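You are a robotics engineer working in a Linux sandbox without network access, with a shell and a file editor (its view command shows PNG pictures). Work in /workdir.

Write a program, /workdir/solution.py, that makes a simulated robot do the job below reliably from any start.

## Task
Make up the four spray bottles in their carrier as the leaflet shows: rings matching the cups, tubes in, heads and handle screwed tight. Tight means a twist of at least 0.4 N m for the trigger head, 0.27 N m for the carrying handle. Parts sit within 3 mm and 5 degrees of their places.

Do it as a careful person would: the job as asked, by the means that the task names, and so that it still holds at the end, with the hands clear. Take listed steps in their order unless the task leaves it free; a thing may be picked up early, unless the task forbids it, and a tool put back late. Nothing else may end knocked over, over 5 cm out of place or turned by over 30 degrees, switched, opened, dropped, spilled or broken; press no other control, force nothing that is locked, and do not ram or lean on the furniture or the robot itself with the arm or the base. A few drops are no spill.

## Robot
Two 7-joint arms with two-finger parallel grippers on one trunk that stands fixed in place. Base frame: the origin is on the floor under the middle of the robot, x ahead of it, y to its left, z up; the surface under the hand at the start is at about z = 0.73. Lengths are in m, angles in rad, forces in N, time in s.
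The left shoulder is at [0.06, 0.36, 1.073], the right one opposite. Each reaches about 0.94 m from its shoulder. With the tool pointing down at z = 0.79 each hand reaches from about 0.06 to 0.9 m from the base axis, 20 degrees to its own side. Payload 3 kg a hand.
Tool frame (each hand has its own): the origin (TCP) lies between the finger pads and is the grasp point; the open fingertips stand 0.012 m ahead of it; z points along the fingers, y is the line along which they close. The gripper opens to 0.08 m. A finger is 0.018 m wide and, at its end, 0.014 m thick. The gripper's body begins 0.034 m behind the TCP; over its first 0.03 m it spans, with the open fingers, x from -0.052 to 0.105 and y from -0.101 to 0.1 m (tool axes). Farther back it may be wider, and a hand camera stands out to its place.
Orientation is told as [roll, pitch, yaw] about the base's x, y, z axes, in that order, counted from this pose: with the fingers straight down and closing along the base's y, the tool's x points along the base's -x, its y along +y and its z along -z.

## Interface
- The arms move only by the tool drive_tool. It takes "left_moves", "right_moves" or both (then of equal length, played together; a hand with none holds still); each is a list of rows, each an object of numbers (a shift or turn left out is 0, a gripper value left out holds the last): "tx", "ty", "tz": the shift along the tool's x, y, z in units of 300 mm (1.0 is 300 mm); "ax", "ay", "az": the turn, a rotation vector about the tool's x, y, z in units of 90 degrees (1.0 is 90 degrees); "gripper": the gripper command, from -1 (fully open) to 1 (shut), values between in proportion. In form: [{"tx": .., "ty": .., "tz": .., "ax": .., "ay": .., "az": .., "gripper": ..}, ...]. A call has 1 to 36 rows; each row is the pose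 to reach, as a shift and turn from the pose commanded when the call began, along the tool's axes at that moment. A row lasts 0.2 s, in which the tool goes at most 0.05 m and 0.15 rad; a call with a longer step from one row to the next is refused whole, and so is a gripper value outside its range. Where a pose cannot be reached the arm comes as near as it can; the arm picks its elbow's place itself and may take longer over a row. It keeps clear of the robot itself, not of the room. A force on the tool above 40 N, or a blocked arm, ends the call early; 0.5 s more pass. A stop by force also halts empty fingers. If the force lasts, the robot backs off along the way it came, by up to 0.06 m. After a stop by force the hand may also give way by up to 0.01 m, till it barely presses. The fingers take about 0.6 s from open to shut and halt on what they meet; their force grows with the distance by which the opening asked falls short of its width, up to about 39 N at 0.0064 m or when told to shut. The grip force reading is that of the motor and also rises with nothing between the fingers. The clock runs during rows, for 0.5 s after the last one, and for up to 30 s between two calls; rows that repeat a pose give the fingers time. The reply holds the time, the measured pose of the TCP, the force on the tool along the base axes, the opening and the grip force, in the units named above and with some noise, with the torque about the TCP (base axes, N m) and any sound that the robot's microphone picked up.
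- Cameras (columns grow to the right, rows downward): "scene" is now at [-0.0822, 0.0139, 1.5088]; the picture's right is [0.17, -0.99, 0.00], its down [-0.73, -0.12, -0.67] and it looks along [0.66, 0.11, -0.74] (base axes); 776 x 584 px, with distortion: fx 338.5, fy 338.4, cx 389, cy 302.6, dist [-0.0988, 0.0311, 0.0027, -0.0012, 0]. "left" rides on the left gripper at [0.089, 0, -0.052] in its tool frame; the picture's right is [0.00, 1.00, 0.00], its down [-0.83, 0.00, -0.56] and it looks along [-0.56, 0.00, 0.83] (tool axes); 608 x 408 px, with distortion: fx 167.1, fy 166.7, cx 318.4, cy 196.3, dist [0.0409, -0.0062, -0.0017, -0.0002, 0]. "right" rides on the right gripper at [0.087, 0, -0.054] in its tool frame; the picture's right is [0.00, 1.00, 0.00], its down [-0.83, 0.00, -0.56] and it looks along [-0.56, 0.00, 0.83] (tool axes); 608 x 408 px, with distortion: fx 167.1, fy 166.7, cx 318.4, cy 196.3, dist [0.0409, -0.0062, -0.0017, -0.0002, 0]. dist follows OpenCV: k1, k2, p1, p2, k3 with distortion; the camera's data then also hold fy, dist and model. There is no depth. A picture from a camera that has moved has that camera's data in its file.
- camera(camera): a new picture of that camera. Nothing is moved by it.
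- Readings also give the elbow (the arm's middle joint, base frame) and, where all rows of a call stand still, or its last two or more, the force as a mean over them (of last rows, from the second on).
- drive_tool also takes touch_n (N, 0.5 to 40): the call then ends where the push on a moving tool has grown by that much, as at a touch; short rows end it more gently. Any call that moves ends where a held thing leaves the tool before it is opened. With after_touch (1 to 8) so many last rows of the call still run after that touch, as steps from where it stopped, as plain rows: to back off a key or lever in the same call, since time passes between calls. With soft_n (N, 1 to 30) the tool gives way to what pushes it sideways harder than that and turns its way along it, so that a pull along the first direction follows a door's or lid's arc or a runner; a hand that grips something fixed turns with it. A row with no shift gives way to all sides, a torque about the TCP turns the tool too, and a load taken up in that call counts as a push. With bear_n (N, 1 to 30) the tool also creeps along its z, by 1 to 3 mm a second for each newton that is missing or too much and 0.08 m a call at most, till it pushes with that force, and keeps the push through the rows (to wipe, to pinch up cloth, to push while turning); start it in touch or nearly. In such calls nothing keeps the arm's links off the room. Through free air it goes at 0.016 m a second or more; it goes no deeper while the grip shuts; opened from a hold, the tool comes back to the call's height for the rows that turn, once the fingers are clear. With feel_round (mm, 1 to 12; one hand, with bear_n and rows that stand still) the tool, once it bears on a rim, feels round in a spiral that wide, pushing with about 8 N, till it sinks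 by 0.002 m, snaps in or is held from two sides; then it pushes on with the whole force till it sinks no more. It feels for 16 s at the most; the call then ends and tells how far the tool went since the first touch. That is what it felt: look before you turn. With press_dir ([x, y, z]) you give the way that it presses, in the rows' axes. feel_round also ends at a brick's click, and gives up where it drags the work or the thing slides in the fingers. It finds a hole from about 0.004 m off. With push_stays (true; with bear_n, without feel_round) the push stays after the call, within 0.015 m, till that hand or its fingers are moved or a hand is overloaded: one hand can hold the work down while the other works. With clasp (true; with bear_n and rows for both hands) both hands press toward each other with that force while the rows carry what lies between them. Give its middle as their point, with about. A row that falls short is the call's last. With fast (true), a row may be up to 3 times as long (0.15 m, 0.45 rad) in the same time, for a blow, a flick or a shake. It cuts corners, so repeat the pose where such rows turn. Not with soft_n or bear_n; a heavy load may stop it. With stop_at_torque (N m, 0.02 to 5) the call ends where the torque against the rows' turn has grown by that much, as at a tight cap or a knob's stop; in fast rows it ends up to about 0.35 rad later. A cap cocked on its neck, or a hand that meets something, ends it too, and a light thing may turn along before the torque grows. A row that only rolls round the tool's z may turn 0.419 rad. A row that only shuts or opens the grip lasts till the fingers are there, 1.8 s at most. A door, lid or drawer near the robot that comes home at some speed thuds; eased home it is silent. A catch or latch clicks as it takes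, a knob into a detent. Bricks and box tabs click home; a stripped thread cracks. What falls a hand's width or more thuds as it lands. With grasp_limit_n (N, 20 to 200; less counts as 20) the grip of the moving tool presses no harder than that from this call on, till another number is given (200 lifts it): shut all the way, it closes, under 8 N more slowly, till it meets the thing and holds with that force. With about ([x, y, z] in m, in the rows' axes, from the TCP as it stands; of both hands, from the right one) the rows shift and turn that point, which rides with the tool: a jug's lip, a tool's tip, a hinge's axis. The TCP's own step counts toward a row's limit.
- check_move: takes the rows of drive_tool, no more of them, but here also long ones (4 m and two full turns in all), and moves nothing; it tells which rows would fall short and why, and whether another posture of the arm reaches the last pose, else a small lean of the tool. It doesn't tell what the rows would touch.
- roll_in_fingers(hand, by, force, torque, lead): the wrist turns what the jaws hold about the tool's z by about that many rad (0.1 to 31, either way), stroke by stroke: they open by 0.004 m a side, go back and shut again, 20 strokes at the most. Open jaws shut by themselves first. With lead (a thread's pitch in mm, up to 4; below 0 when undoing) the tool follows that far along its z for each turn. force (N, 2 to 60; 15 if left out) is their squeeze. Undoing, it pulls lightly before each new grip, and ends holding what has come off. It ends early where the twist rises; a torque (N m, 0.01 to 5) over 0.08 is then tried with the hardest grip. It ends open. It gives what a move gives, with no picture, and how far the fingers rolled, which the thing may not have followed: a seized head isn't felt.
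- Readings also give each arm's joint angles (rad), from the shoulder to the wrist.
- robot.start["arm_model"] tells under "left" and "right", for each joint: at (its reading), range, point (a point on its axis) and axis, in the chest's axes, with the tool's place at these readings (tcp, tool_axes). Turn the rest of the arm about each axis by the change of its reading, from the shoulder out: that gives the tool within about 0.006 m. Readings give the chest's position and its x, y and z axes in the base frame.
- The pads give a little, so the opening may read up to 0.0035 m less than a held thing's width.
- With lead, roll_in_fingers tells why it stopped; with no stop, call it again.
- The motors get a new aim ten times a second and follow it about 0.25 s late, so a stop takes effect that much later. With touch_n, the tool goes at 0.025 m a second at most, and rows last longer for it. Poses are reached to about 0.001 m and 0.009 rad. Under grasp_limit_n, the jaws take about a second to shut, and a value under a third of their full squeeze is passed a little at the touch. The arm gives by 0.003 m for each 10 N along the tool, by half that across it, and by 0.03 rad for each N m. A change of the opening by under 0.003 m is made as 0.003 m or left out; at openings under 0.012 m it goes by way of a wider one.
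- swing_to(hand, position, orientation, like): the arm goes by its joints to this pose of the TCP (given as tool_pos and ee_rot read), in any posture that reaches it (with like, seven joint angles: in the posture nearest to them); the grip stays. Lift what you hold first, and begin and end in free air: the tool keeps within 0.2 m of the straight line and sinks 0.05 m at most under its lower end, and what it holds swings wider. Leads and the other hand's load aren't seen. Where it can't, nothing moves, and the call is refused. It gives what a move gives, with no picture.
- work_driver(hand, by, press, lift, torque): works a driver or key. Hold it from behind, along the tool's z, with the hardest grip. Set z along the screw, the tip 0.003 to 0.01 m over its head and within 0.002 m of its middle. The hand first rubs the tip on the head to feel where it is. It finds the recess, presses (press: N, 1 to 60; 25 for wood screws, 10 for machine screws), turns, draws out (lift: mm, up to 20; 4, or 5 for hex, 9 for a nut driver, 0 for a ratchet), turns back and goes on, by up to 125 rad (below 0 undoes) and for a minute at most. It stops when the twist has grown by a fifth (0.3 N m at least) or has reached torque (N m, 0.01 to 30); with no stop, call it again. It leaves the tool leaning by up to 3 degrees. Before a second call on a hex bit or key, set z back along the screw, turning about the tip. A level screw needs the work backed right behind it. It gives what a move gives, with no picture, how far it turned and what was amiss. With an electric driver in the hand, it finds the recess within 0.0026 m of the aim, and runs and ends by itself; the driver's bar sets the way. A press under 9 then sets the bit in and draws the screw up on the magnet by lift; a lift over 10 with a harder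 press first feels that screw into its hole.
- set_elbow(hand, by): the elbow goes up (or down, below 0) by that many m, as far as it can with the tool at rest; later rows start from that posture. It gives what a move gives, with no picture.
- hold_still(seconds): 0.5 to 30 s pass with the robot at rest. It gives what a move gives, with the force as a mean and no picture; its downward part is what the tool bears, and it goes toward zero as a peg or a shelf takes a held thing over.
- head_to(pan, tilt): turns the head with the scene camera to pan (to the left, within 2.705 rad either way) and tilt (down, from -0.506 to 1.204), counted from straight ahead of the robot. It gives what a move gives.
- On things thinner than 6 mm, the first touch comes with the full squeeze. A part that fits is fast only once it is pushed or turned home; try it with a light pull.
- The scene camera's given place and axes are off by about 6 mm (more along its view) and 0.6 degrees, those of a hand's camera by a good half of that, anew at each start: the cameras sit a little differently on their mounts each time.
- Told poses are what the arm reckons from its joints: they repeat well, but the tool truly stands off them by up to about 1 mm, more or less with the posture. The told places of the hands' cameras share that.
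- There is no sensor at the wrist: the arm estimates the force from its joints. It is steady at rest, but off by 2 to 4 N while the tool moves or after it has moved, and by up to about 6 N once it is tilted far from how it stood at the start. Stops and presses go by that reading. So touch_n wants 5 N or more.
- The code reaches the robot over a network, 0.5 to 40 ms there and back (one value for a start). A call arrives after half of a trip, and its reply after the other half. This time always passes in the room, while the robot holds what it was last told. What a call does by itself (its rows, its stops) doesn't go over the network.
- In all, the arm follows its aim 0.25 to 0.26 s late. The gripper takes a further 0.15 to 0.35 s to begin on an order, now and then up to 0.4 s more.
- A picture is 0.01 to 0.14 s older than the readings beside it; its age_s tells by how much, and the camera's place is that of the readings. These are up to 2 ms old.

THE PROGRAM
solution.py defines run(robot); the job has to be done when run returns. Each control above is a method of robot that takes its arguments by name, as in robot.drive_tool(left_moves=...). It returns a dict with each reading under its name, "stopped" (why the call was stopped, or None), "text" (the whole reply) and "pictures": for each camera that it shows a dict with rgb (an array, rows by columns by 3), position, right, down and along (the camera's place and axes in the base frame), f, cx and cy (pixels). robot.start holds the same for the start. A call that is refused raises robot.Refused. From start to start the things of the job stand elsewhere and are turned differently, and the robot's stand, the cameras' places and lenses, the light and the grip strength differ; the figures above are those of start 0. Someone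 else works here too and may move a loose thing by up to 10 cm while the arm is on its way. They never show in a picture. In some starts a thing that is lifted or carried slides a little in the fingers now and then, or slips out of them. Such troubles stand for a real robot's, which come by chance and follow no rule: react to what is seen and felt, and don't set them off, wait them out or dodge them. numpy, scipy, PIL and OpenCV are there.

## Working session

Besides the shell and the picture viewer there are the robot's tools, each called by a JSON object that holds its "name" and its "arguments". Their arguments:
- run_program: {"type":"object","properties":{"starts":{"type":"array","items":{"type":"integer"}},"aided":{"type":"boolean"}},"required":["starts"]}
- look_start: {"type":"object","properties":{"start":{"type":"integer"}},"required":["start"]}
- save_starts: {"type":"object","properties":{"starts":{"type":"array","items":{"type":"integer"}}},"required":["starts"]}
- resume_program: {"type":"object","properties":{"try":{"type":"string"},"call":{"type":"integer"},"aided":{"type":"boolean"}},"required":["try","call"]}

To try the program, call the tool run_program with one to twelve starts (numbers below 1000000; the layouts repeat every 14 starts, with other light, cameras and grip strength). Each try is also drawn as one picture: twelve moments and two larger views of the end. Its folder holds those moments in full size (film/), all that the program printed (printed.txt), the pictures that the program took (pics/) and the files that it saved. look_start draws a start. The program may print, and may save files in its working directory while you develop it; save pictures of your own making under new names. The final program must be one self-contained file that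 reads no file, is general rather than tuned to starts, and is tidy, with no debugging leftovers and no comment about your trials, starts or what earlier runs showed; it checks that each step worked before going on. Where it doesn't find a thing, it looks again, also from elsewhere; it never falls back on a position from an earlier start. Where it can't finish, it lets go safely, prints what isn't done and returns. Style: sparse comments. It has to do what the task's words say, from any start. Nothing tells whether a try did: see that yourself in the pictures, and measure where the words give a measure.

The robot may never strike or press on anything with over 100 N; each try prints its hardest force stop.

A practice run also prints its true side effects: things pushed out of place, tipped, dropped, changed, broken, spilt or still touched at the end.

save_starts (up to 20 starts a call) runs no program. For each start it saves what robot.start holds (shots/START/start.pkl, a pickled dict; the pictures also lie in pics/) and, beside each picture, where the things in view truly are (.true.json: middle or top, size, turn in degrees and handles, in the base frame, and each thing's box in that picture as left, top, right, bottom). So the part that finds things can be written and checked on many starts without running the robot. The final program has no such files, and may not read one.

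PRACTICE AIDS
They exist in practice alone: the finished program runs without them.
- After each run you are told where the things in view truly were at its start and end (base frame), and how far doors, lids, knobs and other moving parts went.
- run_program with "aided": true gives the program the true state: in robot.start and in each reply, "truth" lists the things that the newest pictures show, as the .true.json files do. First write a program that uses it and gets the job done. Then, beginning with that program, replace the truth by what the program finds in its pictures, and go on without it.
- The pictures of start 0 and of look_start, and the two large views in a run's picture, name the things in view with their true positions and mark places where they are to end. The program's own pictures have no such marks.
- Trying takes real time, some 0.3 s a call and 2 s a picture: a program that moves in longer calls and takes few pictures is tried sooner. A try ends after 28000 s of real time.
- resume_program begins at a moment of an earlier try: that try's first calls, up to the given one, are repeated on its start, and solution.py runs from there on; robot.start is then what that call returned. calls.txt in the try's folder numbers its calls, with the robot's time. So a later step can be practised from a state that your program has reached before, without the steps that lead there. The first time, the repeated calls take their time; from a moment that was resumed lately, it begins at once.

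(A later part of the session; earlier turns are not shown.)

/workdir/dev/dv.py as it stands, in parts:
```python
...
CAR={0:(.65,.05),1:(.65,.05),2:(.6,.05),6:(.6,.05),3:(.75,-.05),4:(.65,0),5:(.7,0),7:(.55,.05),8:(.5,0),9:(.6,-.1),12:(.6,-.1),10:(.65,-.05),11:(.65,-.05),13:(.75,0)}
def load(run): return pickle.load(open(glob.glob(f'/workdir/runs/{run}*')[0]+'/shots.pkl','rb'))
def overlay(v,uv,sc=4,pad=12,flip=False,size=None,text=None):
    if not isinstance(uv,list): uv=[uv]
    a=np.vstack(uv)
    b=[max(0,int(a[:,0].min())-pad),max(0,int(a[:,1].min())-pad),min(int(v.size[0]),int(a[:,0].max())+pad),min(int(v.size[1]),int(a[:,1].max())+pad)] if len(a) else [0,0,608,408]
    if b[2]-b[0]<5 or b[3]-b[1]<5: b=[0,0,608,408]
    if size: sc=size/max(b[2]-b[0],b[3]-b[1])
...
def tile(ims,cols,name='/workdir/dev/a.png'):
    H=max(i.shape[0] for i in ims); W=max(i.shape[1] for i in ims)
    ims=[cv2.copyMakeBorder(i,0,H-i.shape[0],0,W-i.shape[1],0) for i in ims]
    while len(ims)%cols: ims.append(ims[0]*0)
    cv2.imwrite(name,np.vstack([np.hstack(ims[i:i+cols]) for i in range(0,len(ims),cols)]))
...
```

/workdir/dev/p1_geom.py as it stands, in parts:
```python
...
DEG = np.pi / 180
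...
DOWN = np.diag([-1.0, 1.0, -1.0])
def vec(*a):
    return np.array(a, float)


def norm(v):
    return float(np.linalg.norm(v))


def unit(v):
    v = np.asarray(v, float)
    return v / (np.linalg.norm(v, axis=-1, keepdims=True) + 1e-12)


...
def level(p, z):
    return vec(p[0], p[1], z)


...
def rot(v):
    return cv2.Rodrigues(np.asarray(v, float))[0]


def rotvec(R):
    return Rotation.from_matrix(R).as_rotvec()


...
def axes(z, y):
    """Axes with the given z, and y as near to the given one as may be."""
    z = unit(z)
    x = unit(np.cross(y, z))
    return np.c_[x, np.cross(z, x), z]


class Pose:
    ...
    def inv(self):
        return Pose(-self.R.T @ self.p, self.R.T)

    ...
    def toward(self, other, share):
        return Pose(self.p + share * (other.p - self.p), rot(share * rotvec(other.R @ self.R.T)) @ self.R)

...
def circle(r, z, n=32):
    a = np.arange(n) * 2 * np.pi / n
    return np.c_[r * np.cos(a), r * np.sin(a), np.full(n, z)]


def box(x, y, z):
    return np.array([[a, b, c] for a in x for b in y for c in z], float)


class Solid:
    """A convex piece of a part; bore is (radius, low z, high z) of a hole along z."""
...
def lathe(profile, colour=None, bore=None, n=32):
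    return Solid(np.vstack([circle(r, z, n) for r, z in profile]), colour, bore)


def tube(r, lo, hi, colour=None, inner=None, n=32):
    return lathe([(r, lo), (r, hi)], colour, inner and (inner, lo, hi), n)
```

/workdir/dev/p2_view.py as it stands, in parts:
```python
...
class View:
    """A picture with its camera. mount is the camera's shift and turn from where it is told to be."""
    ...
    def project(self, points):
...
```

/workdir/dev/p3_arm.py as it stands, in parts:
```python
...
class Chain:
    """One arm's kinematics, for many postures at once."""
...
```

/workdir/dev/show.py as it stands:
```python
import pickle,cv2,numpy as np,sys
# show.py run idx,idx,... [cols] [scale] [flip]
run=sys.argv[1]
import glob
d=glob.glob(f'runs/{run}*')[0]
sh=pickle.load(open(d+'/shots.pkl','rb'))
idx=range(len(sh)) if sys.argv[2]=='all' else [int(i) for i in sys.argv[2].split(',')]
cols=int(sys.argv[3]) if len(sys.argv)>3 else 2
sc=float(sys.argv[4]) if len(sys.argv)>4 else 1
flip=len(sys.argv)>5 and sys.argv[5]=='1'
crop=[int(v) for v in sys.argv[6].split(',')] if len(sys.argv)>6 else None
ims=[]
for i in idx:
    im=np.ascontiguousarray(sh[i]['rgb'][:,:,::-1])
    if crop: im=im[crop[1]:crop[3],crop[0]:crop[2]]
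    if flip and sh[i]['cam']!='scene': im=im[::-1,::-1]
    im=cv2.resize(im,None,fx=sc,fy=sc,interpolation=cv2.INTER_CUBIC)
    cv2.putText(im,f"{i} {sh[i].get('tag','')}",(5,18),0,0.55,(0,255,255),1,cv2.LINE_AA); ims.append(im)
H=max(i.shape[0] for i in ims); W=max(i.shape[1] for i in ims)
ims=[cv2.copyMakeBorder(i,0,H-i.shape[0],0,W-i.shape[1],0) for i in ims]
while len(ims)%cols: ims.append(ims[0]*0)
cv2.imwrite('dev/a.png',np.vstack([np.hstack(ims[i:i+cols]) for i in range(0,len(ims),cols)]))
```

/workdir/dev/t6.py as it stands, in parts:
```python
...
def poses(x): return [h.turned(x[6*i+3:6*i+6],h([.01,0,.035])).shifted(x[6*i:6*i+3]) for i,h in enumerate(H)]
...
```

```bash
cd /workdir/dev; mv p3_arm.py p4_arm.py; cat > p3_models.py <<'E'


def prism(outline, half, colour=None):
    """An outline in x and z, given in mm, drawn out along y."""
    return Solid([[x / 1000, y, z / 1000] for x, z in outline for y in (-half, half)], colour)


def rod(r, lo, hi, z, colour=None):
    """A cylinder along x."""
    return Solid(np.vstack([circle(r, x, 16) for x in (lo, hi)])[:, ::-1] + [0, 0, z], colour)


def block(x, y, z, colour=None):
    return Solid(box(x, y, z), colour)


def placed(solid, pose):
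    return Solid(pose(solid.verts), solid.colour)


def skin(solids, step):
    """Points spread over the surfaces."""
    found = []
    for s in solids:
        for a, b, c in s.verts[ConvexHull(s.verts).simplices]:
            n = int(2 * max(norm(b - a), norm(c - a), norm(c - b)) / step) + 1
            i, j = np.array([(i, j) for i in range(n + 1) for j in range(n + 1 - i)]).T[..., None] / n
            found.append(a + i * (b - a) + j * (c - a))
    found = np.vstack([s.verts for s in solids] + found)
    return found[np.unique(np.round(found / step), axis=0, return_index=True)[1]]


# The gripper, in its tool frame.
PALM = [Solid(np.vstack([box((-.018, .018), (-.101, .101), [-.034]), box((-.032, .032), (-.035, .035), [-.1]),
                         box((-.023, .023), (-.103, .103), (-.09, -.126))])),
        block((-.052, -.02), (-.016, .016), (-.08, -.045)),
        prism([(74, -65), (100, -49), (114, -69), (89, -84)], .015),
        prism([(25, -90), (85, -68), (85, -78), (25, -101)], .005)]
WRIST = [tube(.045, -.3, -.1, n=16), block((-.03, .03), (-.09, 0), (-.16, -.11))]
LENS = Pose([.088, 0, -.053], axes([-.56, 0, .83], [-.83, 0, -.56]))
WIDEST = .08


def fingers(gap, grow=0.0):
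    out = []
    for side in (1, -1):
        def slab(half, y0, y1, z):
            return box((-half - grow, half + grow), side * (gap / 2 + vec(y0 - grow, y1 + grow)), z)
        out += [Solid(slab(.009, 0, .014, (-.007, .012 + grow))),
                Solid(np.r_[slab(.009, .007, .016, [-.005]), slab(.0105, .007, .027, [-.034])])]
    return out


def pads(gap):
    return [block((-.0085, .0085), side * (gap / 2 + vec(0, .0085)), (-.0067, .0088), 'black') for side in (1, -1)]


# The parts, each with its origin at its foot and z along its axis.
CUPS = {'blue': (1, 1), 'green': (1, -1), 'red': (-1, 1), 'yellow': (-1, -1)}
RINGS = {colour: [tube(.021, 0, .013, colour, .0132)] for colour in CUPS}
BOTTLE = [lathe([(.024, 0), (.027, .004), (.027, .1), (.022, .112), (.013, .121)], 'clear'),
          tube(.0177, .121, .1235, 'white', .0115), tube(.012, .1235, .15, 'clear')]
TUBE = [tube(.0025, 0, .128, 'white', n=12), lathe([(.0025, .126), (.008, .138)], 'white', n=16),
        tube(.0115, .138, .141, 'white'), tube(.0056, .141, .154, 'white', n=16)]
HEAD = [tube(.0163, 0, .0147, 'green'), tube(.0131, .0147, .033, 'white'),
        prism([(-12, 30.7), (14, 30), (36.2, 39.5), (35.1, 59.7), (10, 59.5), (-14.8, 53), (-23.3, 46)], .0087, 'white'),
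        rod(.007, .034, .051, .0519, 'green'),
        prism([(24.4, 38.1), (33.7, 41.6), (51.5, 3.5), (54.2, 5.2)], .005, 'green')]
HANDLE = [tube(.0088, 0, .018, 'dark', n=16), tube(.008, .018, .205, 'dark', n=16), rod(.011, -.044, .044, .213, 'black')]

# The carrier and the board that holds it, with the origin on the board under the carrier's middle.
BOARD_Z, BOARD_THICKNESS, CUP_FLOOR, STUD_REST, STUD_SEAT = .741, .011, .006, .035, .031
CUP_PLACES = {colour: vec(.0525 * x, .0525 * y, CUP_FLOOR) for colour, (x, y) in CUPS.items()}
CUP = {colour: [tube(.032, 0, .0405, colour, .0287)] for colour in CUPS}
DESK = ((-.245, .55), (-.6, .6))
BOARD = ((-.22, .12), (-.43, .43))
FIXTURE = [block(*BOARD, (-BOARD_THICKNESS, 0)), block((-.1, .1), (-.1, .1), (0, .01)), tube(.014, 0, .045, n=12),
           block((.075, .105), (-.392, -.168), (0, .05)), placed(tube(.016, 0, .035, n=12), Pose([.05, .385, 0]))]
FIXTURE += [placed(tube(.01, 0, .008, n=12), Pose([x, y, 0])) for x in (-.11, -.01) for y in (-.22, -.355)]
E
cat >> p4_arm.py <<'E'


def eased(path, pace=1.0):
    """Rows along a chain of poses, starting and ending gently."""
    cost = [max(norm(b.p - a.p) / .046, norm(rotvec(b.R @ a.R.T)) / .138) / pace + 1e-6 for a, b in zip(path, path[1:])]
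    ends = np.r_[0, np.cumsum(cost)]
    steps = np.r_[.6, np.ones(max(0, int(np.ceil(ends[-1] - 1.2)))), .45, .15] if ends[-1] > .3 else np.ones(1)
    marks = np.interp(np.cumsum(steps) / steps.sum() * ends[-1], ends, np.arange(len(path)))
    return [path[i].toward(path[i + 1], m - i) for m in marks for i in [min(int(m), len(path) - 2)]]


def as_rows(start, poses):
    rows, last = [], np.zeros(3)
    for pose in poses:
        step = start.inv() * pose
        w = rotvec(step.R)
        last = min((w, w - 2 * np.pi * unit(w)), key=lambda v: norm(v - last))
        rows.append(dict(zip(('tx', 'ty', 'tz', 'ax', 'ay', 'az'), map(float, np.r_[step.p / .3, last / (np.pi / 2)]))))
    return rows


class Link:
    """The robot with its newest readings."""

    def __init__(self, robot):
        self.robot, self.reading = robot, robot.start

    def call(self, control, **arguments):
        self.reading = getattr(self.robot, control)(**arguments)
        return self.reading['stopped']

    def picture(self, camera):
        return self.robot.camera(camera=camera)['pictures'][camera]


class Hand:
    def __init__(self, link, side):
        start = link.robot.start
        self.link, self.side, self.sign = link, side, 1 if side == 'left' else -1
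        self.chain = Chain(start['arm_model'][side], Pose(start['chest position'], np.transpose(start['chest axes'])))
        self.mount = np.zeros(6)

    def read(self, name):
        return np.array(self.link.reading[f'{self.side}_{name}'], float)

    @property
    def pose(self):
        return Pose(self.read('tool_pos'), Rotation.from_euler('xyz', self.read('ee_rot')).as_matrix() @ DOWN)

    @property
    def joints(self):
        return self.read('joint angles')

    @property
    def gap(self):
        return float(self.read('finger_gap'))

    def off(self, goal):
        return max(norm(goal.p - self.pose.p), .1 * norm(rotvec(goal.R @ self.pose.R.T)))

    def drive(self, poses, gap=None, **options):
        """Plays one pose a row; gives why it stopped, if it did."""
        for i in range(0, len(poses), 36):
            rows = as_rows(self.pose if i == 0 else poses[i - 1], poses[i:i + 36])
            if gap is not None:
                rows = [dict(row, gripper=float(np.clip(1 - 2 * gap / WIDEST, -1, 1))) for row in rows]
            stopped = self.link.call('drive_tool', **{self.side + '_moves': rows}, **options)
            if stopped or (i + 36 < len(poses) and self.off(poses[i + 35]) > .02):
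                return stopped or 'fell short'

    def line(self, goal, within=.0015, pace=1.0, **options):
        """Goes straight to the pose, and corrects what is left."""
        for _ in range(3):
            stopped = self.drive(eased([self.pose, goal], pace), **options)
            if stopped or self.off(goal) < within:
                return stopped

    def grip(self, gap):
        self.drive([self.pose], gap)
        return self.gap

    def reaches(self, poses):
        return 'short' not in self.link.robot.check_move(**{self.side + '_moves': as_rows(self.pose, poses)})['text']

    def look(self):
        shade = [block((-.03, .024), (-.11, .11), (-.13, -.032))] + fingers(self.gap, .0008)
        return View(self.link.picture(self.side), self.mount, [(self.pose, shade)])
E
cat > rec.py <<'E'


import pickle
SHOTS=[]
_picture=Link.picture
def _rec(self,camera):
    r=self.robot.camera(camera=camera); pic=dict(r['pictures'][camera]); rd=self.reading
    pic.update(cam=camera,truth=r.get('truth'),tag=TAG[0],t=rd['t'],reading={k:v for k,v in rd.items() if k not in('pictures','arm_model','text','truth')})
    if camera!='scene':
        pic['pose']=(np.array(rd[camera+'_tool_pos']),Rotation.from_euler('xyz',rd[camera+'_ee_rot']).as_matrix()@DOWN); pic['gap']=rd[camera+'_finger_gap']
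    pickle.dump(pic,open('shots.pkl','ab')); SHOTS.append(pic)
    return pic
TAG=['']
Link.picture=_rec
np.set_printoptions(precision=4,suppress=True,linewidth=200)
E
python - <<'E'
import re
s=open('dv.py').read()
s=s.replace("def load(run): return pickle.load(open(glob.glob(f'/workdir/runs/{run}*')[0]+'/shots.pkl','rb'))","""def load(run):
    f=open(glob.glob(f'/workdir/runs/{run}*')[0]+'/shots.pkl','rb'); out=[]
    while True:
        try: x=pickle.load(f)
        except EOFError: return out
        out+=x if isinstance(x,list) else [x]""")
open('dv.py','w').write(s)
s=open('show.py').read()
s=s.replace("sh=pickle.load(open(d+'/shots.pkl','rb'))","""f=open(d+'/shots.pkl','rb'); sh=[]
while True:
    try: x=pickle.load(f)
    except EOFError: break
    sh+=x if isinstance(x,list) else [x]""")
open('show.py','w').write(s)
E
cat > e2.py <<'E'
def run(robot):
    import time
    link=Link(robot); L,R=Hand(link,'left'),Hand(link,'right')
    T={}
    for x in robot.start['truth']: T[tuple(x['centre'])]=x
    for h in (L,R):
        h.line(Pose(level(h.pose.p,1.15),DOWN),gap=.08); h.line(Pose([.28,.42*h.sign,1.27],DOWN)); print(h.side,h.joints,h.read('elbow'),h.off(Pose([.28,.42*h.sign,1.27],DOWN)))
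    link.picture('scene')
    for x in SHOTS[-1]['truth']: T[tuple(x['centre'])]=x
    tubes=np.array([x['centre'] for x in T.values() if 'tube' in x['name']])
    c=vec(tubes[:,0].mean()-.0913,tubes[:,1].mean()+.28,0)
    def view(h,eye,yaw,pitch,tag):
        Rt=rot(Z*yaw*DEG)@rot(Y*pitch*DEG)@DOWN; P=Pose(eye-Rt@LENS.p,Rt)
        h.line(P); TAG[0]=tag; h.look()
        if h.off(P)>.003: print('short',tag,h.off(P))
    for h in (R,L):
        h.line(Pose(c+[-.05,0,1.1],DOWN))
        view(h,c+[-.08,0,.99],0,0,'cal'); view(h,c+[-.03,-.08,1.0],70,0,'cal'); view(h,c+[-.03,.08,1.0],-70,0,'cal')
        h.line(Pose(c+[-.05,0,1.1],DOWN))
        if h is R:
            view(h,c+[-.14,-.28,1.05],0,15,'survey'); view(h,c+[0,-.28,1.02],0,0,'tubes')
        else:
            view(h,c+[-.14,.22,1.15],0,10,'survey'); view(h,c+[-.02,.42,1.15],0,10,'survey')
            for x in T.values():
                if 'bottle' in x['name'] and x['tilt']>45:
                    p=np.array(x['centre']); view(h,level(p,1.12)-[.1,0,0],0,0,'lying'); view(h,level(p,1.03)-[.06,0,0],0,0,'lying') if norm((p-c-[.05,.385,0])[:2])>.17 else 0
                    h.line(Pose(level(h.pose.p,1.1),DOWN))
        h.line(Pose(level(h.pose.p,1.15),DOWN)); h.line(Pose([.28,.42*h.sign,1.27],DOWN))
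    TAG[0]='scene2'
    link.call('head_to',pan=.3,tilt=.85); link.picture('scene')
E
cat > mk.sh <<'E'
#!/bin/bash
cd /workdir/dev; cat p[0-9]*_*.py rec.py "$@" > ../solution.py
E
chmod +x mk.sh; ./mk.sh e2.py
```

```text
(no output)
```

{"name": "run_program", "arguments": {"starts": [0,2,3], "aided": true}}

```text
start 0: the program ran to its end; ended at 70 s after 51 calls; force stops 0; side effects: none; picture: runs/018_start0/film.png
truly, at the start (base frame, m): clear bottle middle [0.498, 0.268, 0.816], turned 179.0 degrees; red neck ring middle [0.423, 0.433, 0.747], turned 9.0 degrees; dip tube middle [0.731, -0.143, 0.818], turned -90.0 degrees; clear bottle middle [0.422, 0.209, 0.816], turned 177.0 degrees; blue neck ring middle [0.501, 0.149, 0.747], turned -127.0 degrees; dip tube middle [0.73, -0.197, 0.818], turned -90.0 degrees; clear bottle middle [0.71, 0.24, 0.816], turned -90.0 degrees; yellow neck ring middle [0.449, 0.359, 0.747], turned 85.0 degrees; dip tube middle [0.729, -0.252, 0.818], turned -90.0 degrees; clear bottle middle [0.869, 0.319, 0.756], turned -97.0 degrees; green neck ring middle [0.612, 0.324, 0.747], turned -129.0 degrees; dip tube middle [0.73, -0.308, 0.818], turned -90.0 degrees; trigger head middle [0.44, -0.088, 0.754], turned 53.0 degrees; trigger head middle [0.539, -0.265, 0.754], turned 69.0 degrees; trigger head middle [0.525, -0.088, 0.754], turned 158.0 degrees; trigger head middle [0.426, -0.205, 0.753], turned 106.0 degrees
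truly, at the end (base frame, m): clear bottle middle [0.498, 0.268, 0.816], turned 179.0 degrees; red neck ring middle [0.423, 0.433, 0.747], turned 9.0 degrees; dip tube middle [0.731, -0.143, 0.818], turned -90.0 degrees; clear bottle middle [0.422, 0.209, 0.816], turned 177.0 degrees; blue neck ring middle [0.501, 0.149, 0.747], turned -127.0 degrees; dip tube middle [0.73, -0.197, 0.818], turned -90.0 degrees; clear bottle middle [0.71, 0.24, 0.816], turned -90.0 degrees; yellow neck ring middle [0.449, 0.359, 0.747], turned 85.0 degrees; dip tube middle [0.729, -0.252, 0.818], turned -90.0 degrees; clear bottle middle [0.869, 0.319, 0.756], turned -97.0 degrees; green neck ring middle [0.612, 0.324, 0.747], turned -129.0 degrees; dip tube middle [0.73, -0.308, 0.818], turned -90.0 degrees; trigger head middle [0.44, -0.088, 0.754], turned 53.0 degrees; trigger head middle [0.539, -0.265, 0.754], turned 69.0 degrees; trigger head middle [0.525, -0.088, 0.754], turned 158.0 degrees; trigger head middle [0.426, -0.205, 0.753], turned 106.0 degrees
left [-0.058 -0.995 -0.098  2.346 -0.084  1.787 -0.129] [-0.1609  0.3551  1.3141] 0.0005196152422706059
right [ 0.134 -1.016 -0.185  2.34  -0.161  1.806 -0.003] [-0.1621 -0.4049  1.3079] 0.000640312423743249
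short lying 0.031519835024948935
short lying 0.10030079760400712

start 2: the program ran to its end; ended at 66 s after 45 calls; force stops 0; side effects: none; picture: runs/018_start2/film.png
truly, at the start (base frame, m): clear bottle middle [0.483, 0.228, 0.816], turned -105.0 degrees; red neck ring middle [0.415, 0.514, 0.736], turned 67.0 degrees; dip tube middle [0.681, -0.143, 0.818], turned -90.0 degrees; clear bottle middle [0.583, 0.333, 0.816], turned -54.0 degrees; blue neck ring middle [0.49, 0.492, 0.745], turned -96.0 degrees; dip tube middle [0.68, -0.197, 0.818], turned -90.0 degrees; clear bottle middle [0.641, 0.21, 0.816], turned -105.0 degrees; yellow neck ring middle [0.364, 0.273, 0.745], turned -99.0 degrees; dip tube middle [0.679, -0.252, 0.818], turned -90.0 degrees; clear bottle middle [0.829, 0.426, 0.757], turned -84.0 degrees; green neck ring middle [0.359, 0.404, 0.744], turned 5.0 degrees; dip tube middle [0.68, -0.308, 0.818], turned -90.0 degrees; trigger head middle [0.455, 0.035, 0.754], turned -3.0 degrees; trigger head middle [0.489, -0.262, 0.754], turned 112.0 degrees; trigger head middle [0.547, -0.099, 0.754], turned -36.0 degrees; trigger head middle [0.539, -0.398, 0.746], turned -66.0 degrees
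truly, at the end (base frame, m): clear bottle middle [0.483, 0.228, 0.816], turned -105.0 degrees; red neck ring middle [0.415, 0.514, 0.736], turned 67.0 degrees; dip tube middle [0.681, -0.143, 0.818], turned -90.0 degrees; clear bottle middle [0.583, 0.333, 0.816], turned -54.0 degrees; blue neck ring middle [0.49, 0.492, 0.745], turned -96.0 degrees; dip tube middle [0.68, -0.197, 0.818], turned -90.0 degrees; clear bottle middle [0.641, 0.21, 0.816], turned -105.0 degrees; yellow neck ring middle [0.364, 0.273, 0.745], turned -99.0 degrees; dip tube middle [0.679, -0.252, 0.818], turned -90.0 degrees; clear bottle middle [0.829, 0.426, 0.757], turned -84.0 degrees; green neck ring middle [0.359, 0.404, 0.744], turned 5.0 degrees; dip tube middle [0.68, -0.308, 0.818], turned -90.0 degrees; trigger head middle [0.455, 0.035, 0.754], turned -3.0 degrees; trigger head middle [0.489, -0.262, 0.754], turned 112.0 degrees; trigger head middle [0.547, -0.099, 0.754], turned -36.0 degrees; trigger head middle [0.539, -0.398, 0.746], turned -66.0 degrees
left [-0.173 -0.991 -0.045  2.349 -0.038  1.782 -0.206] [-0.1572  0.326   1.315 ] 0.0008000000000000229
right [-0.134 -0.991 -0.061  2.346 -0.052  1.785 -0.18 ] [-0.158  -0.3359  1.3149] 0.0006782329983125094

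start 3: the program ran to its end; ended at 66 s after 43 calls; force stops 0; side effects: none; picture: runs/018_start3/film.png
truly, at the start (base frame, m): clear bottle middle [0.523, 0.058, 0.816], turned -59.0 degrees; red neck ring middle [0.737, 0.156, 0.747], turned -134.0 degrees; dip tube middle [0.831, -0.243, 0.818], turned -90.0 degrees; clear bottle middle [0.763, 0.281, 0.816], turned 81.0 degrees; blue neck ring middle [0.512, 0.237, 0.744], turned 27.0 degrees; dip tube middle [0.83, -0.297, 0.818], turned -90.0 degrees; clear bottle middle [0.824, 0.1, 0.816], turned -123.0 degrees; yellow neck ring middle [0.666, 0.357, 0.747], turned -58.0 degrees; dip tube middle [0.83, -0.352, 0.818], turned -90.0 degrees; clear bottle middle [0.906, 0.245, 0.805], turned 5.0 degrees; green neck ring middle [0.663, 0.282, 0.747], turned 43.0 degrees; dip tube middle [0.83, -0.408, 0.818], turned -90.0 degrees; trigger head middle [0.552, -0.095, 0.754], turned -93.0 degrees; trigger head middle [0.662, -0.45, 0.754], turned -117.0 degrees; trigger head middle [0.538, -0.425, 0.754], turned 0.0 degrees; trigger head middle [0.753, -0.333, 0.754], turned 34.0 degrees
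truly, at the end (base frame, m): clear bottle middle [0.523, 0.058, 0.816], turned -59.0 degrees; red neck ring middle [0.737, 0.156, 0.747], turned -134.0 degrees; dip tube middle [0.831, -0.243, 0.818], turned -90.0 degrees; clear bottle middle [0.763, 0.281, 0.816], turned 81.0 degrees; blue neck ring middle [0.512, 0.237, 0.744], turned 27.0 degrees; dip tube middle [0.83, -0.297, 0.818], turned -90.0 degrees; clear bottle middle [0.824, 0.1, 0.816], turned -123.0 degrees; yellow neck ring middle [0.666, 0.357, 0.747], turned -58.0 degrees; dip tube middle [0.83, -0.352, 0.818], turned -90.0 degrees; clear bottle middle [0.906, 0.245, 0.805], turned 5.0 degrees; green neck ring middle [0.663, 0.282, 0.747], turned 43.0 degrees; dip tube middle [0.83, -0.408, 0.818], turned -90.0 degrees; trigger head middle [0.552, -0.095, 0.754], turned -93.0 degrees; trigger head middle [0.662, -0.45, 0.754], turned -117.0 degrees; trigger head middle [0.538, -0.425, 0.754], turned 0.0 degrees; trigger head middle [0.753, -0.333, 0.754], turned 34.0 degrees
left [-0.009 -1.    -0.124  2.346 -0.105  1.789 -0.099] [-0.162   0.3679  1.3121] 0.0010630145812734627
right [-0.014 -1.    -0.119  2.346 -0.103  1.791 -0.101] [-0.162  -0.367   1.3121] 0.0005385164807134529
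```

```bash
cd /workdir; ls -la --time-style=full-iso runs/01[89]*/shots.pkl runs/02*/shots.pkl; python dev/show.py 018 all 4 .65 1
```

```text
-rw-r--r-- 1 agent agent 11704655 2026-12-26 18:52:36.799892595 +0000 runs/018_start0/shots.pkl
-rw-r--r-- 1 agent agent 11704399 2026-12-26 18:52:27.039892184 +0000 runs/018_start2/shots.pkl
-rw-r--r-- 1 agent agent 10208226 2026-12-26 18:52:27.187892190 +0000 runs/018_start3/shots.pklls: cannot access 'runs/02*/shots.pkl': No such file or directory
```

View /workdir/dev/a.png

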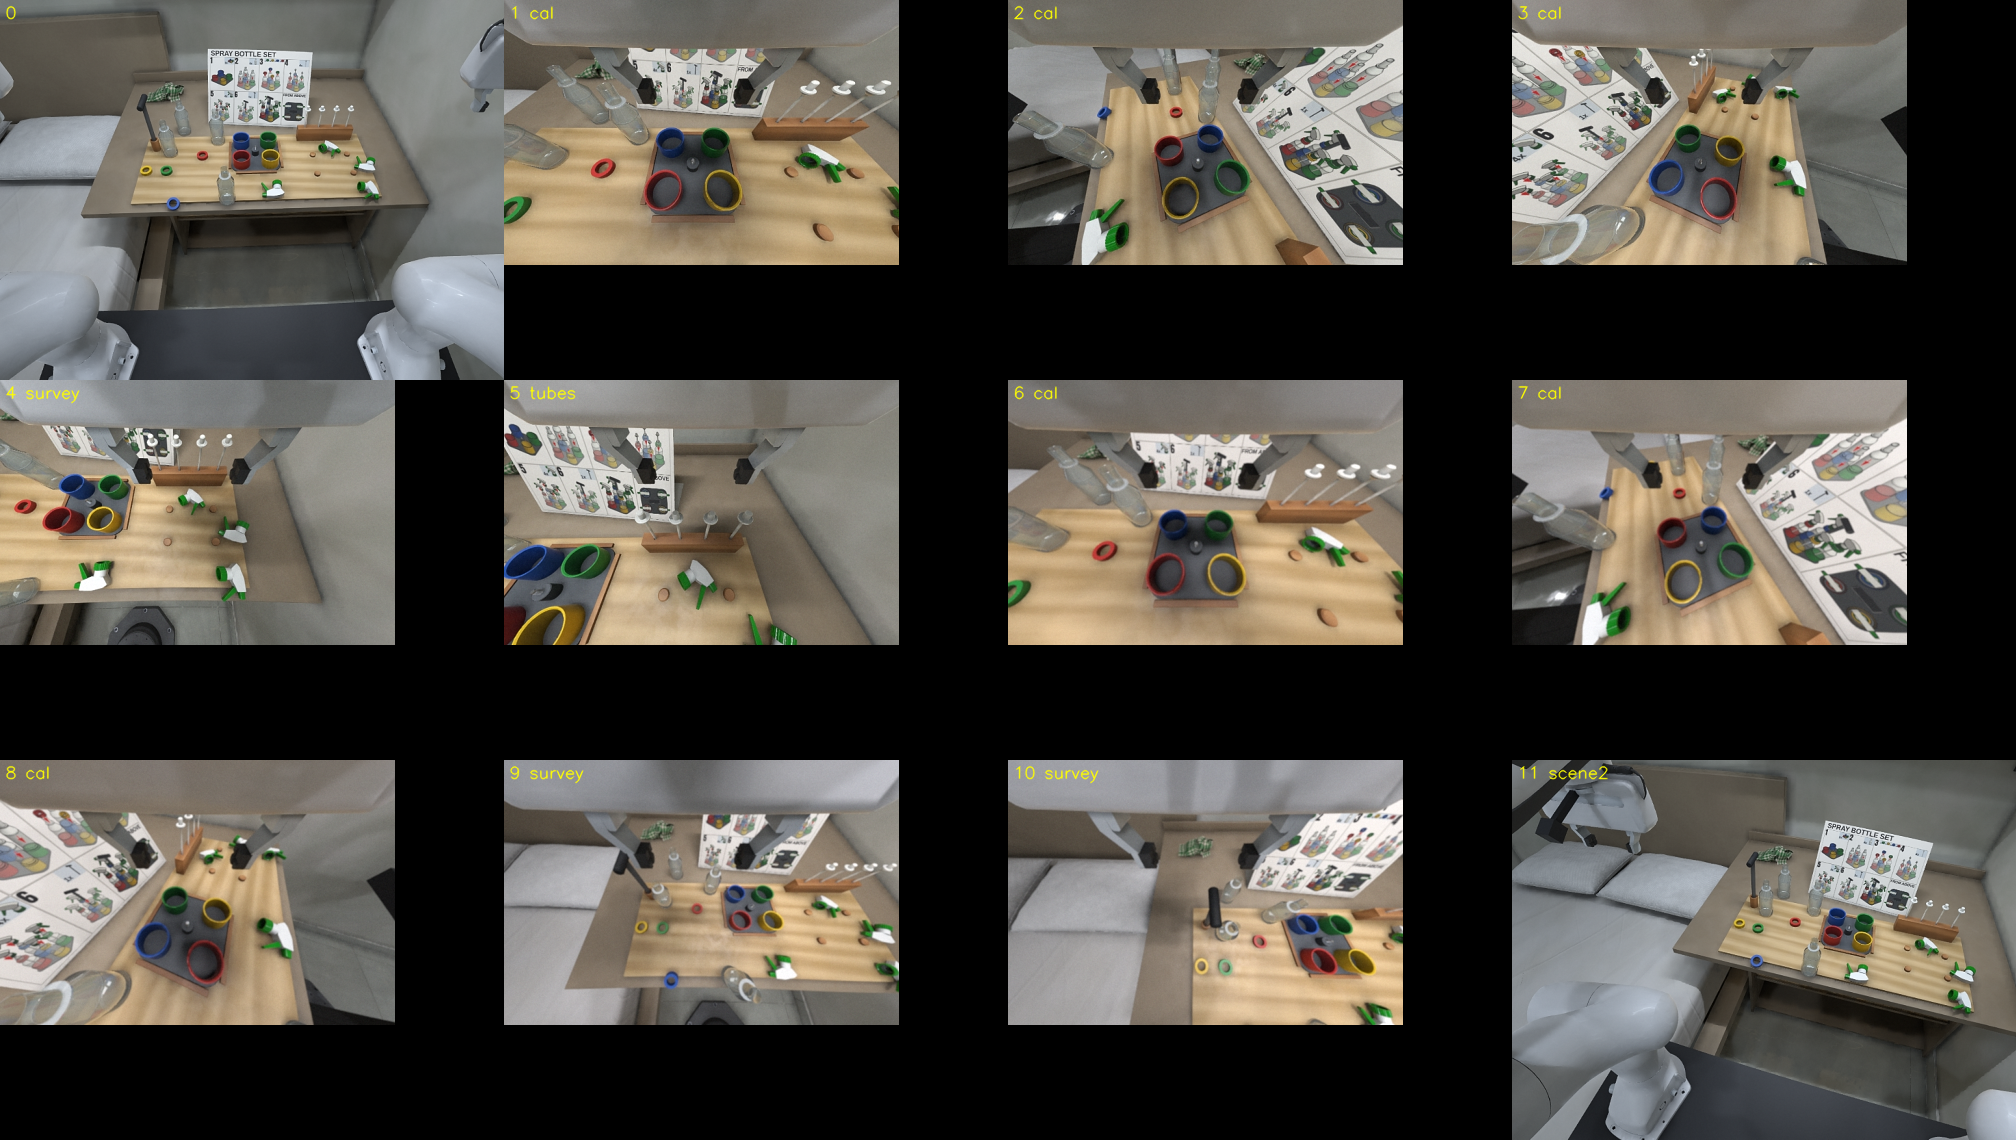

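```bash
cd /workdir/dev; sed -i 's/\.28,\.42\*h.sign,1\.27/.3,.36*h.sign,1.22/g; s/; print(h.side,h.joints.*$//' e2.py; ./mk.sh e2.py
```

```text
(no output)
```

{"name": "run_program", "arguments": {"starts": [20,22,24,26,27,19], "aided": true}}

```text
start 20: the program ran to its end; ended at 60 s after 42 calls; force stops 0; side effects: none; picture: runs/019_start20/film.png
truly, at the start (base frame, m): clear bottle middle [0.521, 0.597, 0.757], turned 177.0 degrees; red neck ring middle [0.38, 0.413, 0.747], turned -47.0 degrees; dip tube middle [0.681, -0.143, 0.818], turned -90.0 degrees; clear bottle middle [0.55, 0.383, 0.816], turned -74.0 degrees; blue neck ring middle [0.465, 0.394, 0.747], turned -40.0 degrees; dip tube middle [0.68, -0.197, 0.818], turned -90.0 degrees; clear bottle middle [0.663, 0.216, 0.816], turned 136.0 degrees; yellow neck ring middle [0.425, 0.124, 0.747], turned -163.0 degrees; dip tube middle [0.68, -0.253, 0.818], turned -90.0 degrees; clear bottle middle [0.675, 0.376, 0.816], turned -104.0 degrees; green neck ring middle [0.435, 0.048, 0.747], turned 93.0 degrees; dip tube middle [0.68, -0.307, 0.818], turned -90.0 degrees; trigger head middle [0.598, -0.289, 0.755], turned 57.0 degrees; trigger head middle [0.512, -0.345, 0.754], turned 96.0 degrees; trigger head middle [0.614, -0.395, 0.75], turned 48.0 degrees; trigger head middle [0.407, -0.207, 0.754], turned 97.0 degrees
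truly, at the end (base frame, m): clear bottle middle [0.521, 0.597, 0.757], turned 177.0 degrees; red neck ring middle [0.38, 0.413, 0.747], turned -47.0 degrees; dip tube middle [0.681, -0.143, 0.818], turned -90.0 degrees; clear bottle middle [0.55, 0.383, 0.816], turned -74.0 degrees; blue neck ring middle [0.465, 0.394, 0.747], turned -40.0 degrees; dip tube middle [0.68, -0.197, 0.818], turned -90.0 degrees; clear bottle middle [0.663, 0.216, 0.816], turned 136.0 degrees; yellow neck ring middle [0.425, 0.124, 0.747], turned -163.0 degrees; dip tube middle [0.68, -0.253, 0.818], turned -90.0 degrees; clear bottle middle [0.675, 0.376, 0.816], turned -104.0 degrees; green neck ring middle [0.435, 0.048, 0.747], turned 93.0 degrees; dip tube middle [0.68, -0.307, 0.818], turned -90.0 degrees; trigger head middle [0.598, -0.289, 0.755], turned 57.0 degrees; trigger head middle [0.512, -0.345, 0.754], turned 96.0 degrees; trigger head middle [0.614, -0.395, 0.75], turned 48.0 degrees; trigger head middle [0.407, -0.207, 0.754], turned 97.0 degrees

start 22: the program ran to its end; ended at 61 s after 42 calls; force stops 0; side effects: none; picture: runs/019_start22/film.png
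truly, at the start (base frame, m): clear bottle middle [0.44, 0.152, 0.816], turned 85.0 degrees; red neck ring middle [0.45, 0.358, 0.747], turned 167.0 degrees; dip tube middle [0.581, -0.193, 0.818], turned -90.0 degrees; clear bottle middle [0.274, 0.249, 0.816], turned 17.0 degrees; blue neck ring middle [0.412, 0.237, 0.747], turned 160.0 degrees; dip tube middle [0.58, -0.247, 0.818], turned -90.0 degrees; clear bottle middle [0.56, 0.19, 0.816], turned -90.0 degrees; yellow neck ring middle [0.304, 0.463, 0.736], turned 104.0 degrees; dip tube middle [0.58, -0.302, 0.818], turned -90.0 degrees; clear bottle middle [0.709, 0.496, 0.757], turned -80.0 degrees; green neck ring middle [0.326, 0.018, 0.747], turned 100.0 degrees; dip tube middle [0.58, -0.358, 0.818], turned -90.0 degrees; trigger head middle [0.476, -0.451, 0.744], turned -54.0 degrees; trigger head middle [0.307, -0.356, 0.754], turned -76.0 degrees; trigger head middle [0.442, -0.184, 0.754], turned -70.0 degrees; trigger head middle [0.435, -0.268, 0.754], turned -1.0 degrees
truly, at the end (base frame, m): clear bottle middle [0.44, 0.152, 0.816], turned 85.0 degrees; red neck ring middle [0.45, 0.358, 0.747], turned 167.0 degrees; dip tube middle [0.581, -0.193, 0.818], turned -90.0 degrees; clear bottle middle [0.274, 0.249, 0.816], turned 17.0 degrees; blue neck ring middle [0.412, 0.237, 0.747], turned 160.0 degrees; dip tube middle [0.58, -0.247, 0.818], turned -90.0 degrees; clear bottle middle [0.56, 0.19, 0.816], turned -90.0 degrees; yellow neck ring middle [0.304, 0.463, 0.736], turned 104.0 degrees; dip tube middle [0.58, -0.302, 0.818], turned -90.0 degrees; clear bottle middle [0.709, 0.496, 0.757], turned -80.0 degrees; green neck ring middle [0.326, 0.018, 0.747], turned 100.0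 degrees; dip tube middle [0.58, -0.358, 0.818], turned -90.0 degrees; trigger head middle [0.476, -0.451, 0.744], turned -54.0 degrees; trigger head middle [0.307, -0.356, 0.754], turned -76.0 degrees; trigger head middle [0.442, -0.184, 0.754], turned -70.0 degrees; trigger head middle [0.435, -0.268, 0.754], turned -1.0 degrees

start 24: the program ran to its end; ended at 61 s after 43 calls; force stops 0; side effects: none; picture: runs/019_start24/film.png
truly, at the start (base frame, m): clear bottle middle [0.6, 0.497, 0.757], turned 0.0 degrees; red neck ring middle [0.612, 0.308, 0.747], turned 178.0 degrees; dip tube middle [0.731, -0.243, 0.818], turned -90.0 degrees; clear bottle middle [0.43, 0.299, 0.816], turned -152.0 degrees; blue neck ring middle [0.589, 0.183, 0.747], turned -141.0 degrees; dip tube middle [0.73, -0.297, 0.818], turned -90.0 degrees; clear bottle middle [0.675, 0.16, 0.816], turned -90.0 degrees; yellow neck ring middle [0.505, 0.398, 0.743], turned 114.0 degrees; dip tube middle [0.729, -0.351, 0.818], turned -90.0 degrees; clear bottle middle [0.788, 0.336, 0.805], turned -89.0 degrees; green neck ring middle [0.471, -0.028, 0.747], turned -103.0 degrees; dip tube middle [0.73, -0.408, 0.818], turned -90.0 degrees; trigger head middle [0.584, -0.499, 0.749], turned -124.0 degrees; trigger head middle [0.548, -0.348, 0.754], turned -132.0 degrees; trigger head middle [0.431, -0.1, 0.754], turned -163.0 degrees; trigger head middle [0.48, -0.187, 0.754], turned 67.0 degrees
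truly, at the end (base frame, m): clear bottle middle [0.6, 0.497, 0.757], turned 0.0 degrees; red neck ring middle [0.612, 0.308, 0.747], turned 178.0 degrees; dip tube middle [0.731, -0.243, 0.818], turned -90.0 degrees; clear bottle middle [0.43, 0.299, 0.816], turned -152.0 degrees; blue neck ring middle [0.589, 0.183, 0.747], turned -141.0 degrees; dip tube middle [0.73, -0.297, 0.818], turned -90.0 degrees; clear bottle middle [0.675, 0.16, 0.816], turned -90.0 degrees; yellow neck ring middle [0.505, 0.398, 0.743], turned 114.0 degrees; dip tube middle [0.729, -0.351, 0.818], turned -90.0 degrees; clear bottle middle [0.788, 0.336, 0.805], turned -89.0 degrees; green neck ring middle [0.471, -0.028, 0.747], turned -103.0 degrees; dip tube middle [0.73, -0.408, 0.818], turned -90.0 degrees; trigger head middle [0.584, -0.499, 0.749], turned -124.0 degrees; trigger head middle [0.548, -0.348, 0.754], turned -132.0 degrees; trigger head middle [0.431, -0.1, 0.754], turned -163.0 degrees; trigger head middle [0.48, -0.187, 0.754], turned 67.0 degrees

start 26: the program ran to its end; ended at 71 s after 52 calls; force stops 0; side effects: none; picture: runs/019_start26/film.png
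truly, at the start (base frame, m): clear bottle middle [0.547, 0.271, 0.816], turned 140.0 degrees; red neck ring middle [0.421, 0.252, 0.747], turned -170.0 degrees; dip tube middle [0.681, -0.293, 0.818], turned -90.0 degrees; clear bottle middle [0.373, 0.426, 0.757], turned 1.0 degrees; blue neck ring middle [0.366, -0.029, 0.746], turned 76.0 degrees; dip tube middle [0.68, -0.347, 0.818], turned -90.0 degrees; clear bottle middle [0.66, 0.09, 0.816], turned -90.0 degrees; yellow neck ring middle [0.359, 0.175, 0.744], turned 30.0 degrees; dip tube middle [0.68, -0.402, 0.818], turned -90.0 degrees; clear bottle middle [0.804, 0.174, 0.757], turned -95.0 degrees; green neck ring middle [0.439, -0.001, 0.747], turned 138.0 degrees; dip tube middle [0.68, -0.458, 0.818], turned -90.0 degrees; trigger head middle [0.399, -0.166, 0.754], turned 135.0 degrees; trigger head middle [0.552, -0.489, 0.754], turned -44.0 degrees; trigger head middle [0.573, -0.284, 0.755], turned 112.0 degrees; trigger head middle [0.396, -0.299, 0.754], turned -9.0 degrees
truly, at the end (base frame, m): clear bottle middle [0.547, 0.271, 0.816], turned 140.0 degrees; red neck ring middle [0.421, 0.252, 0.747], turned -170.0 degrees; dip tube middle [0.681, -0.293, 0.818], turned -90.0 degrees; clear bottle middle [0.373, 0.426, 0.757], turned 1.0 degrees; blue neck ring middle [0.366, -0.029, 0.746], turned 76.0 degrees; dip tube middle [0.68, -0.347, 0.818], turned -90.0 degrees; clear bottle middle [0.66, 0.09, 0.816], turned -90.0 degrees; yellow neck ring middle [0.359, 0.175, 0.744], turned 30.0 degrees; dip tube middle [0.68, -0.402, 0.818], turned -90.0 degrees; clear bottle middle [0.804, 0.174, 0.757], turned -95.0 degrees; green neck ring middle [0.439, -0.001, 0.747], turned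 138.0 degrees; dip tube middle [0.68, -0.458, 0.818], turned -90.0 degrees; trigger head middle [0.399, -0.166, 0.754], turned 135.0 degrees; trigger head middle [0.552, -0.489, 0.754], turned -44.0 degrees; trigger head middle [0.573, -0.284, 0.755], turned 112.0 degrees; trigger head middle [0.396, -0.299, 0.754], turned -9.0 degrees

start 27: the program ran to its end; ended at 68 s after 47 calls; force stops 0; side effects: none; picture: runs/019_start27/film.png
truly, at the start (base frame, m): clear bottle middle [0.696, 0.383, 0.816], turned -65.0 degrees; red neck ring middle [0.544, 0.294, 0.747], turned -36.0 degrees; dip tube middle [0.831, -0.193, 0.818], turned -90.0 degrees; clear bottle middle [0.623, 0.544, 0.757], turned -5.0 degrees; blue neck ring middle [0.51, -0.138, 0.744], turned -17.0 degrees; dip tube middle [0.83, -0.247, 0.818], turned -90.0 degrees; clear bottle middle [0.822, 0.166, 0.816], turned 78.0 degrees; yellow neck ring middle [0.706, 0.154, 0.747], turned -67.0 degrees; dip tube middle [0.829, -0.301, 0.818], turned -90.0 degrees; clear bottle middle [0.834, 0.33, 0.816], turned 108.0 degrees; green neck ring middle [0.557, -0.04, 0.747], turned 53.0 degrees; dip tube middle [0.83, -0.357, 0.818], turned -90.0 degrees; trigger head middle [0.539, 0.028, 0.754], turned 15.0 degrees; trigger head middle [0.71, -0.14, 0.754], turned 77.0 degrees; trigger head middle [0.527, -0.279, 0.758], turned -126.0 degrees; trigger head middle [0.536, -0.375, 0.754], turned -150.0 degrees
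truly, at the end (base frame, m): clear bottle middle [0.696, 0.383, 0.816], turned -65.0 degrees; red neck ring middle [0.544, 0.294, 0.747], turned -36.0 degrees; dip tube middle [0.831, -0.193, 0.818], turned -90.0 degrees; clear bottle middle [0.623, 0.544, 0.757], turned -5.0 degrees; blue neck ring middle [0.51, -0.138, 0.744], turned -17.0 degrees; dip tube middle [0.83, -0.247, 0.818], turned -90.0 degrees; clear bottle middle [0.822, 0.166, 0.816], turned 78.0 degrees; yellow neck ring middle [0.706, 0.154, 0.747], turned -67.0 degrees; dip tube middle [0.829, -0.301, 0.818], turned -90.0 degrees; clear bottle middle [0.834, 0.33, 0.816], turned 108.0 degrees; green neck ring middle [0.557, -0.04, 0.747], turned 53.0 degrees; dip tube middle [0.83, -0.357, 0.818], turned -90.0 degrees; trigger head middle [0.539, 0.028, 0.754], turned 15.0 degrees; trigger head middle [0.71, -0.14, 0.754], turned 77.0 degrees; trigger head middle [0.527, -0.279, 0.758], turned -126.0 degrees; trigger head middle [0.536, -0.375, 0.754], turned -150.0 degrees
short survey 0.00867389227757097

start 19: the program ran to its end; ended at 59 s after 39 calls; force stops 0; side effects: none; picture: runs/019_start19/film.png
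truly, at the start (base frame, m): clear bottle middle [0.537, 0.378, 0.816], turned 75.0 degrees; red neck ring middle [0.638, 0.396, 0.747], turned -21.0 degrees; dip tube middle [0.781, -0.193, 0.818], turned -90.0 degrees; clear bottle middle [0.67, 0.259, 0.816], turned 94.0 degrees; blue neck ring middle [0.651, 0.175, 0.747], turned 77.0 degrees; dip tube middle [0.78, -0.247, 0.818], turned -90.0 degrees; clear bottle middle [0.73, 0.174, 0.816], turned -82.0 degrees; yellow neck ring middle [0.532, 0.464, 0.736], turned 97.0 degrees; dip tube middle [0.78, -0.302, 0.818], turned -90.0 degrees; clear bottle middle [0.843, 0.303, 0.805], turned 120.0 degrees; green neck ring middle [0.531, 0.188, 0.747], turned -176.0 degrees; dip tube middle [0.78, -0.358, 0.818], turned -90.0 degrees; trigger head middle [0.603, -0.283, 0.754], turned 31.0 degrees; trigger head middle [0.529, -0.015, 0.754], turned -87.0 degrees; trigger head middle [0.634, -0.383, 0.754], turned -79.0 degrees; trigger head middle [0.464, -0.266, 0.749], turned 123.0 degrees
truly, at the end (base frame, m): clear bottle middle [0.537, 0.378, 0.816], turned 75.0 degrees; red neck ring middle [0.638, 0.396, 0.747], turned -21.0 degrees; dip tube middle [0.781, -0.193, 0.818], turned -90.0 degrees; clear bottle middle [0.67, 0.259, 0.816], turned 94.0 degrees; blue neck ring middle [0.651, 0.175, 0.747], turned 77.0 degrees; dip tube middle [0.78, -0.247, 0.818], turned -90.0 degrees; clear bottle middle [0.73, 0.174, 0.816], turned -82.0 degrees; yellow neck ring middle [0.532, 0.464, 0.736], turned 97.0 degrees; dip tube middle [0.78, -0.302, 0.818], turned -90.0 degrees; clear bottle middle [0.843, 0.303, 0.805], turned 120.0 degrees; green neck ring middle [0.531, 0.188, 0.747], turned -176.0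 degrees; dip tube middle [0.78, -0.358, 0.818], turned -90.0 degrees; trigger head middle [0.603, -0.283, 0.754], turned 31.0 degrees; trigger head middle [0.529, -0.015, 0.754], turned -87.0 degrees; trigger head middle [0.634, -0.383, 0.754], turned -79.0 degrees; trigger head middle [0.464, -0.266, 0.749], turned 123.0 degrees
```

```bash
cd /workdir/dev; cat > t11.py <<'E'
from dv import *
RUNS=[r.split('/')[-1] for r in sorted(glob.glob('/workdir/runs/01[89]_*'))]
ims=[]
for r in RUNS:
    sh=load(r); v=View(sh[0]); c=vec(*CAR[int(r.split('start')[1])%14],.74); uv=v.project(c[None])[0].astype(int)
    b=[max(0,uv[0]-300),max(0,uv[1]-170)]; im=sh[0]['rgb'][b[1]:b[1]+300,b[0]:b[0]+600]
    g=cv2.GaussianBlur(im.astype(np.float32),(0,0),.7)
    w=np.clip(g[...,2]*1.0-.0*g[...,0],0,255)*1.7
    ims+=[im[...,::-1].copy(),cv2.cvtColor(np.clip(w,0,255).astype(np.uint8),cv2.COLOR_GRAY2BGR), cv2.cvtColor(np.clip((np.log(g[...,2]+4)-np.log(g[...,0]+4))*300+260,0,255).astype(np.uint8),cv2.COLOR_GRAY2BGR)]
tile(ims[:6]+ims[9:21],3)
E
python t11.py
```

```text
(no output)
```

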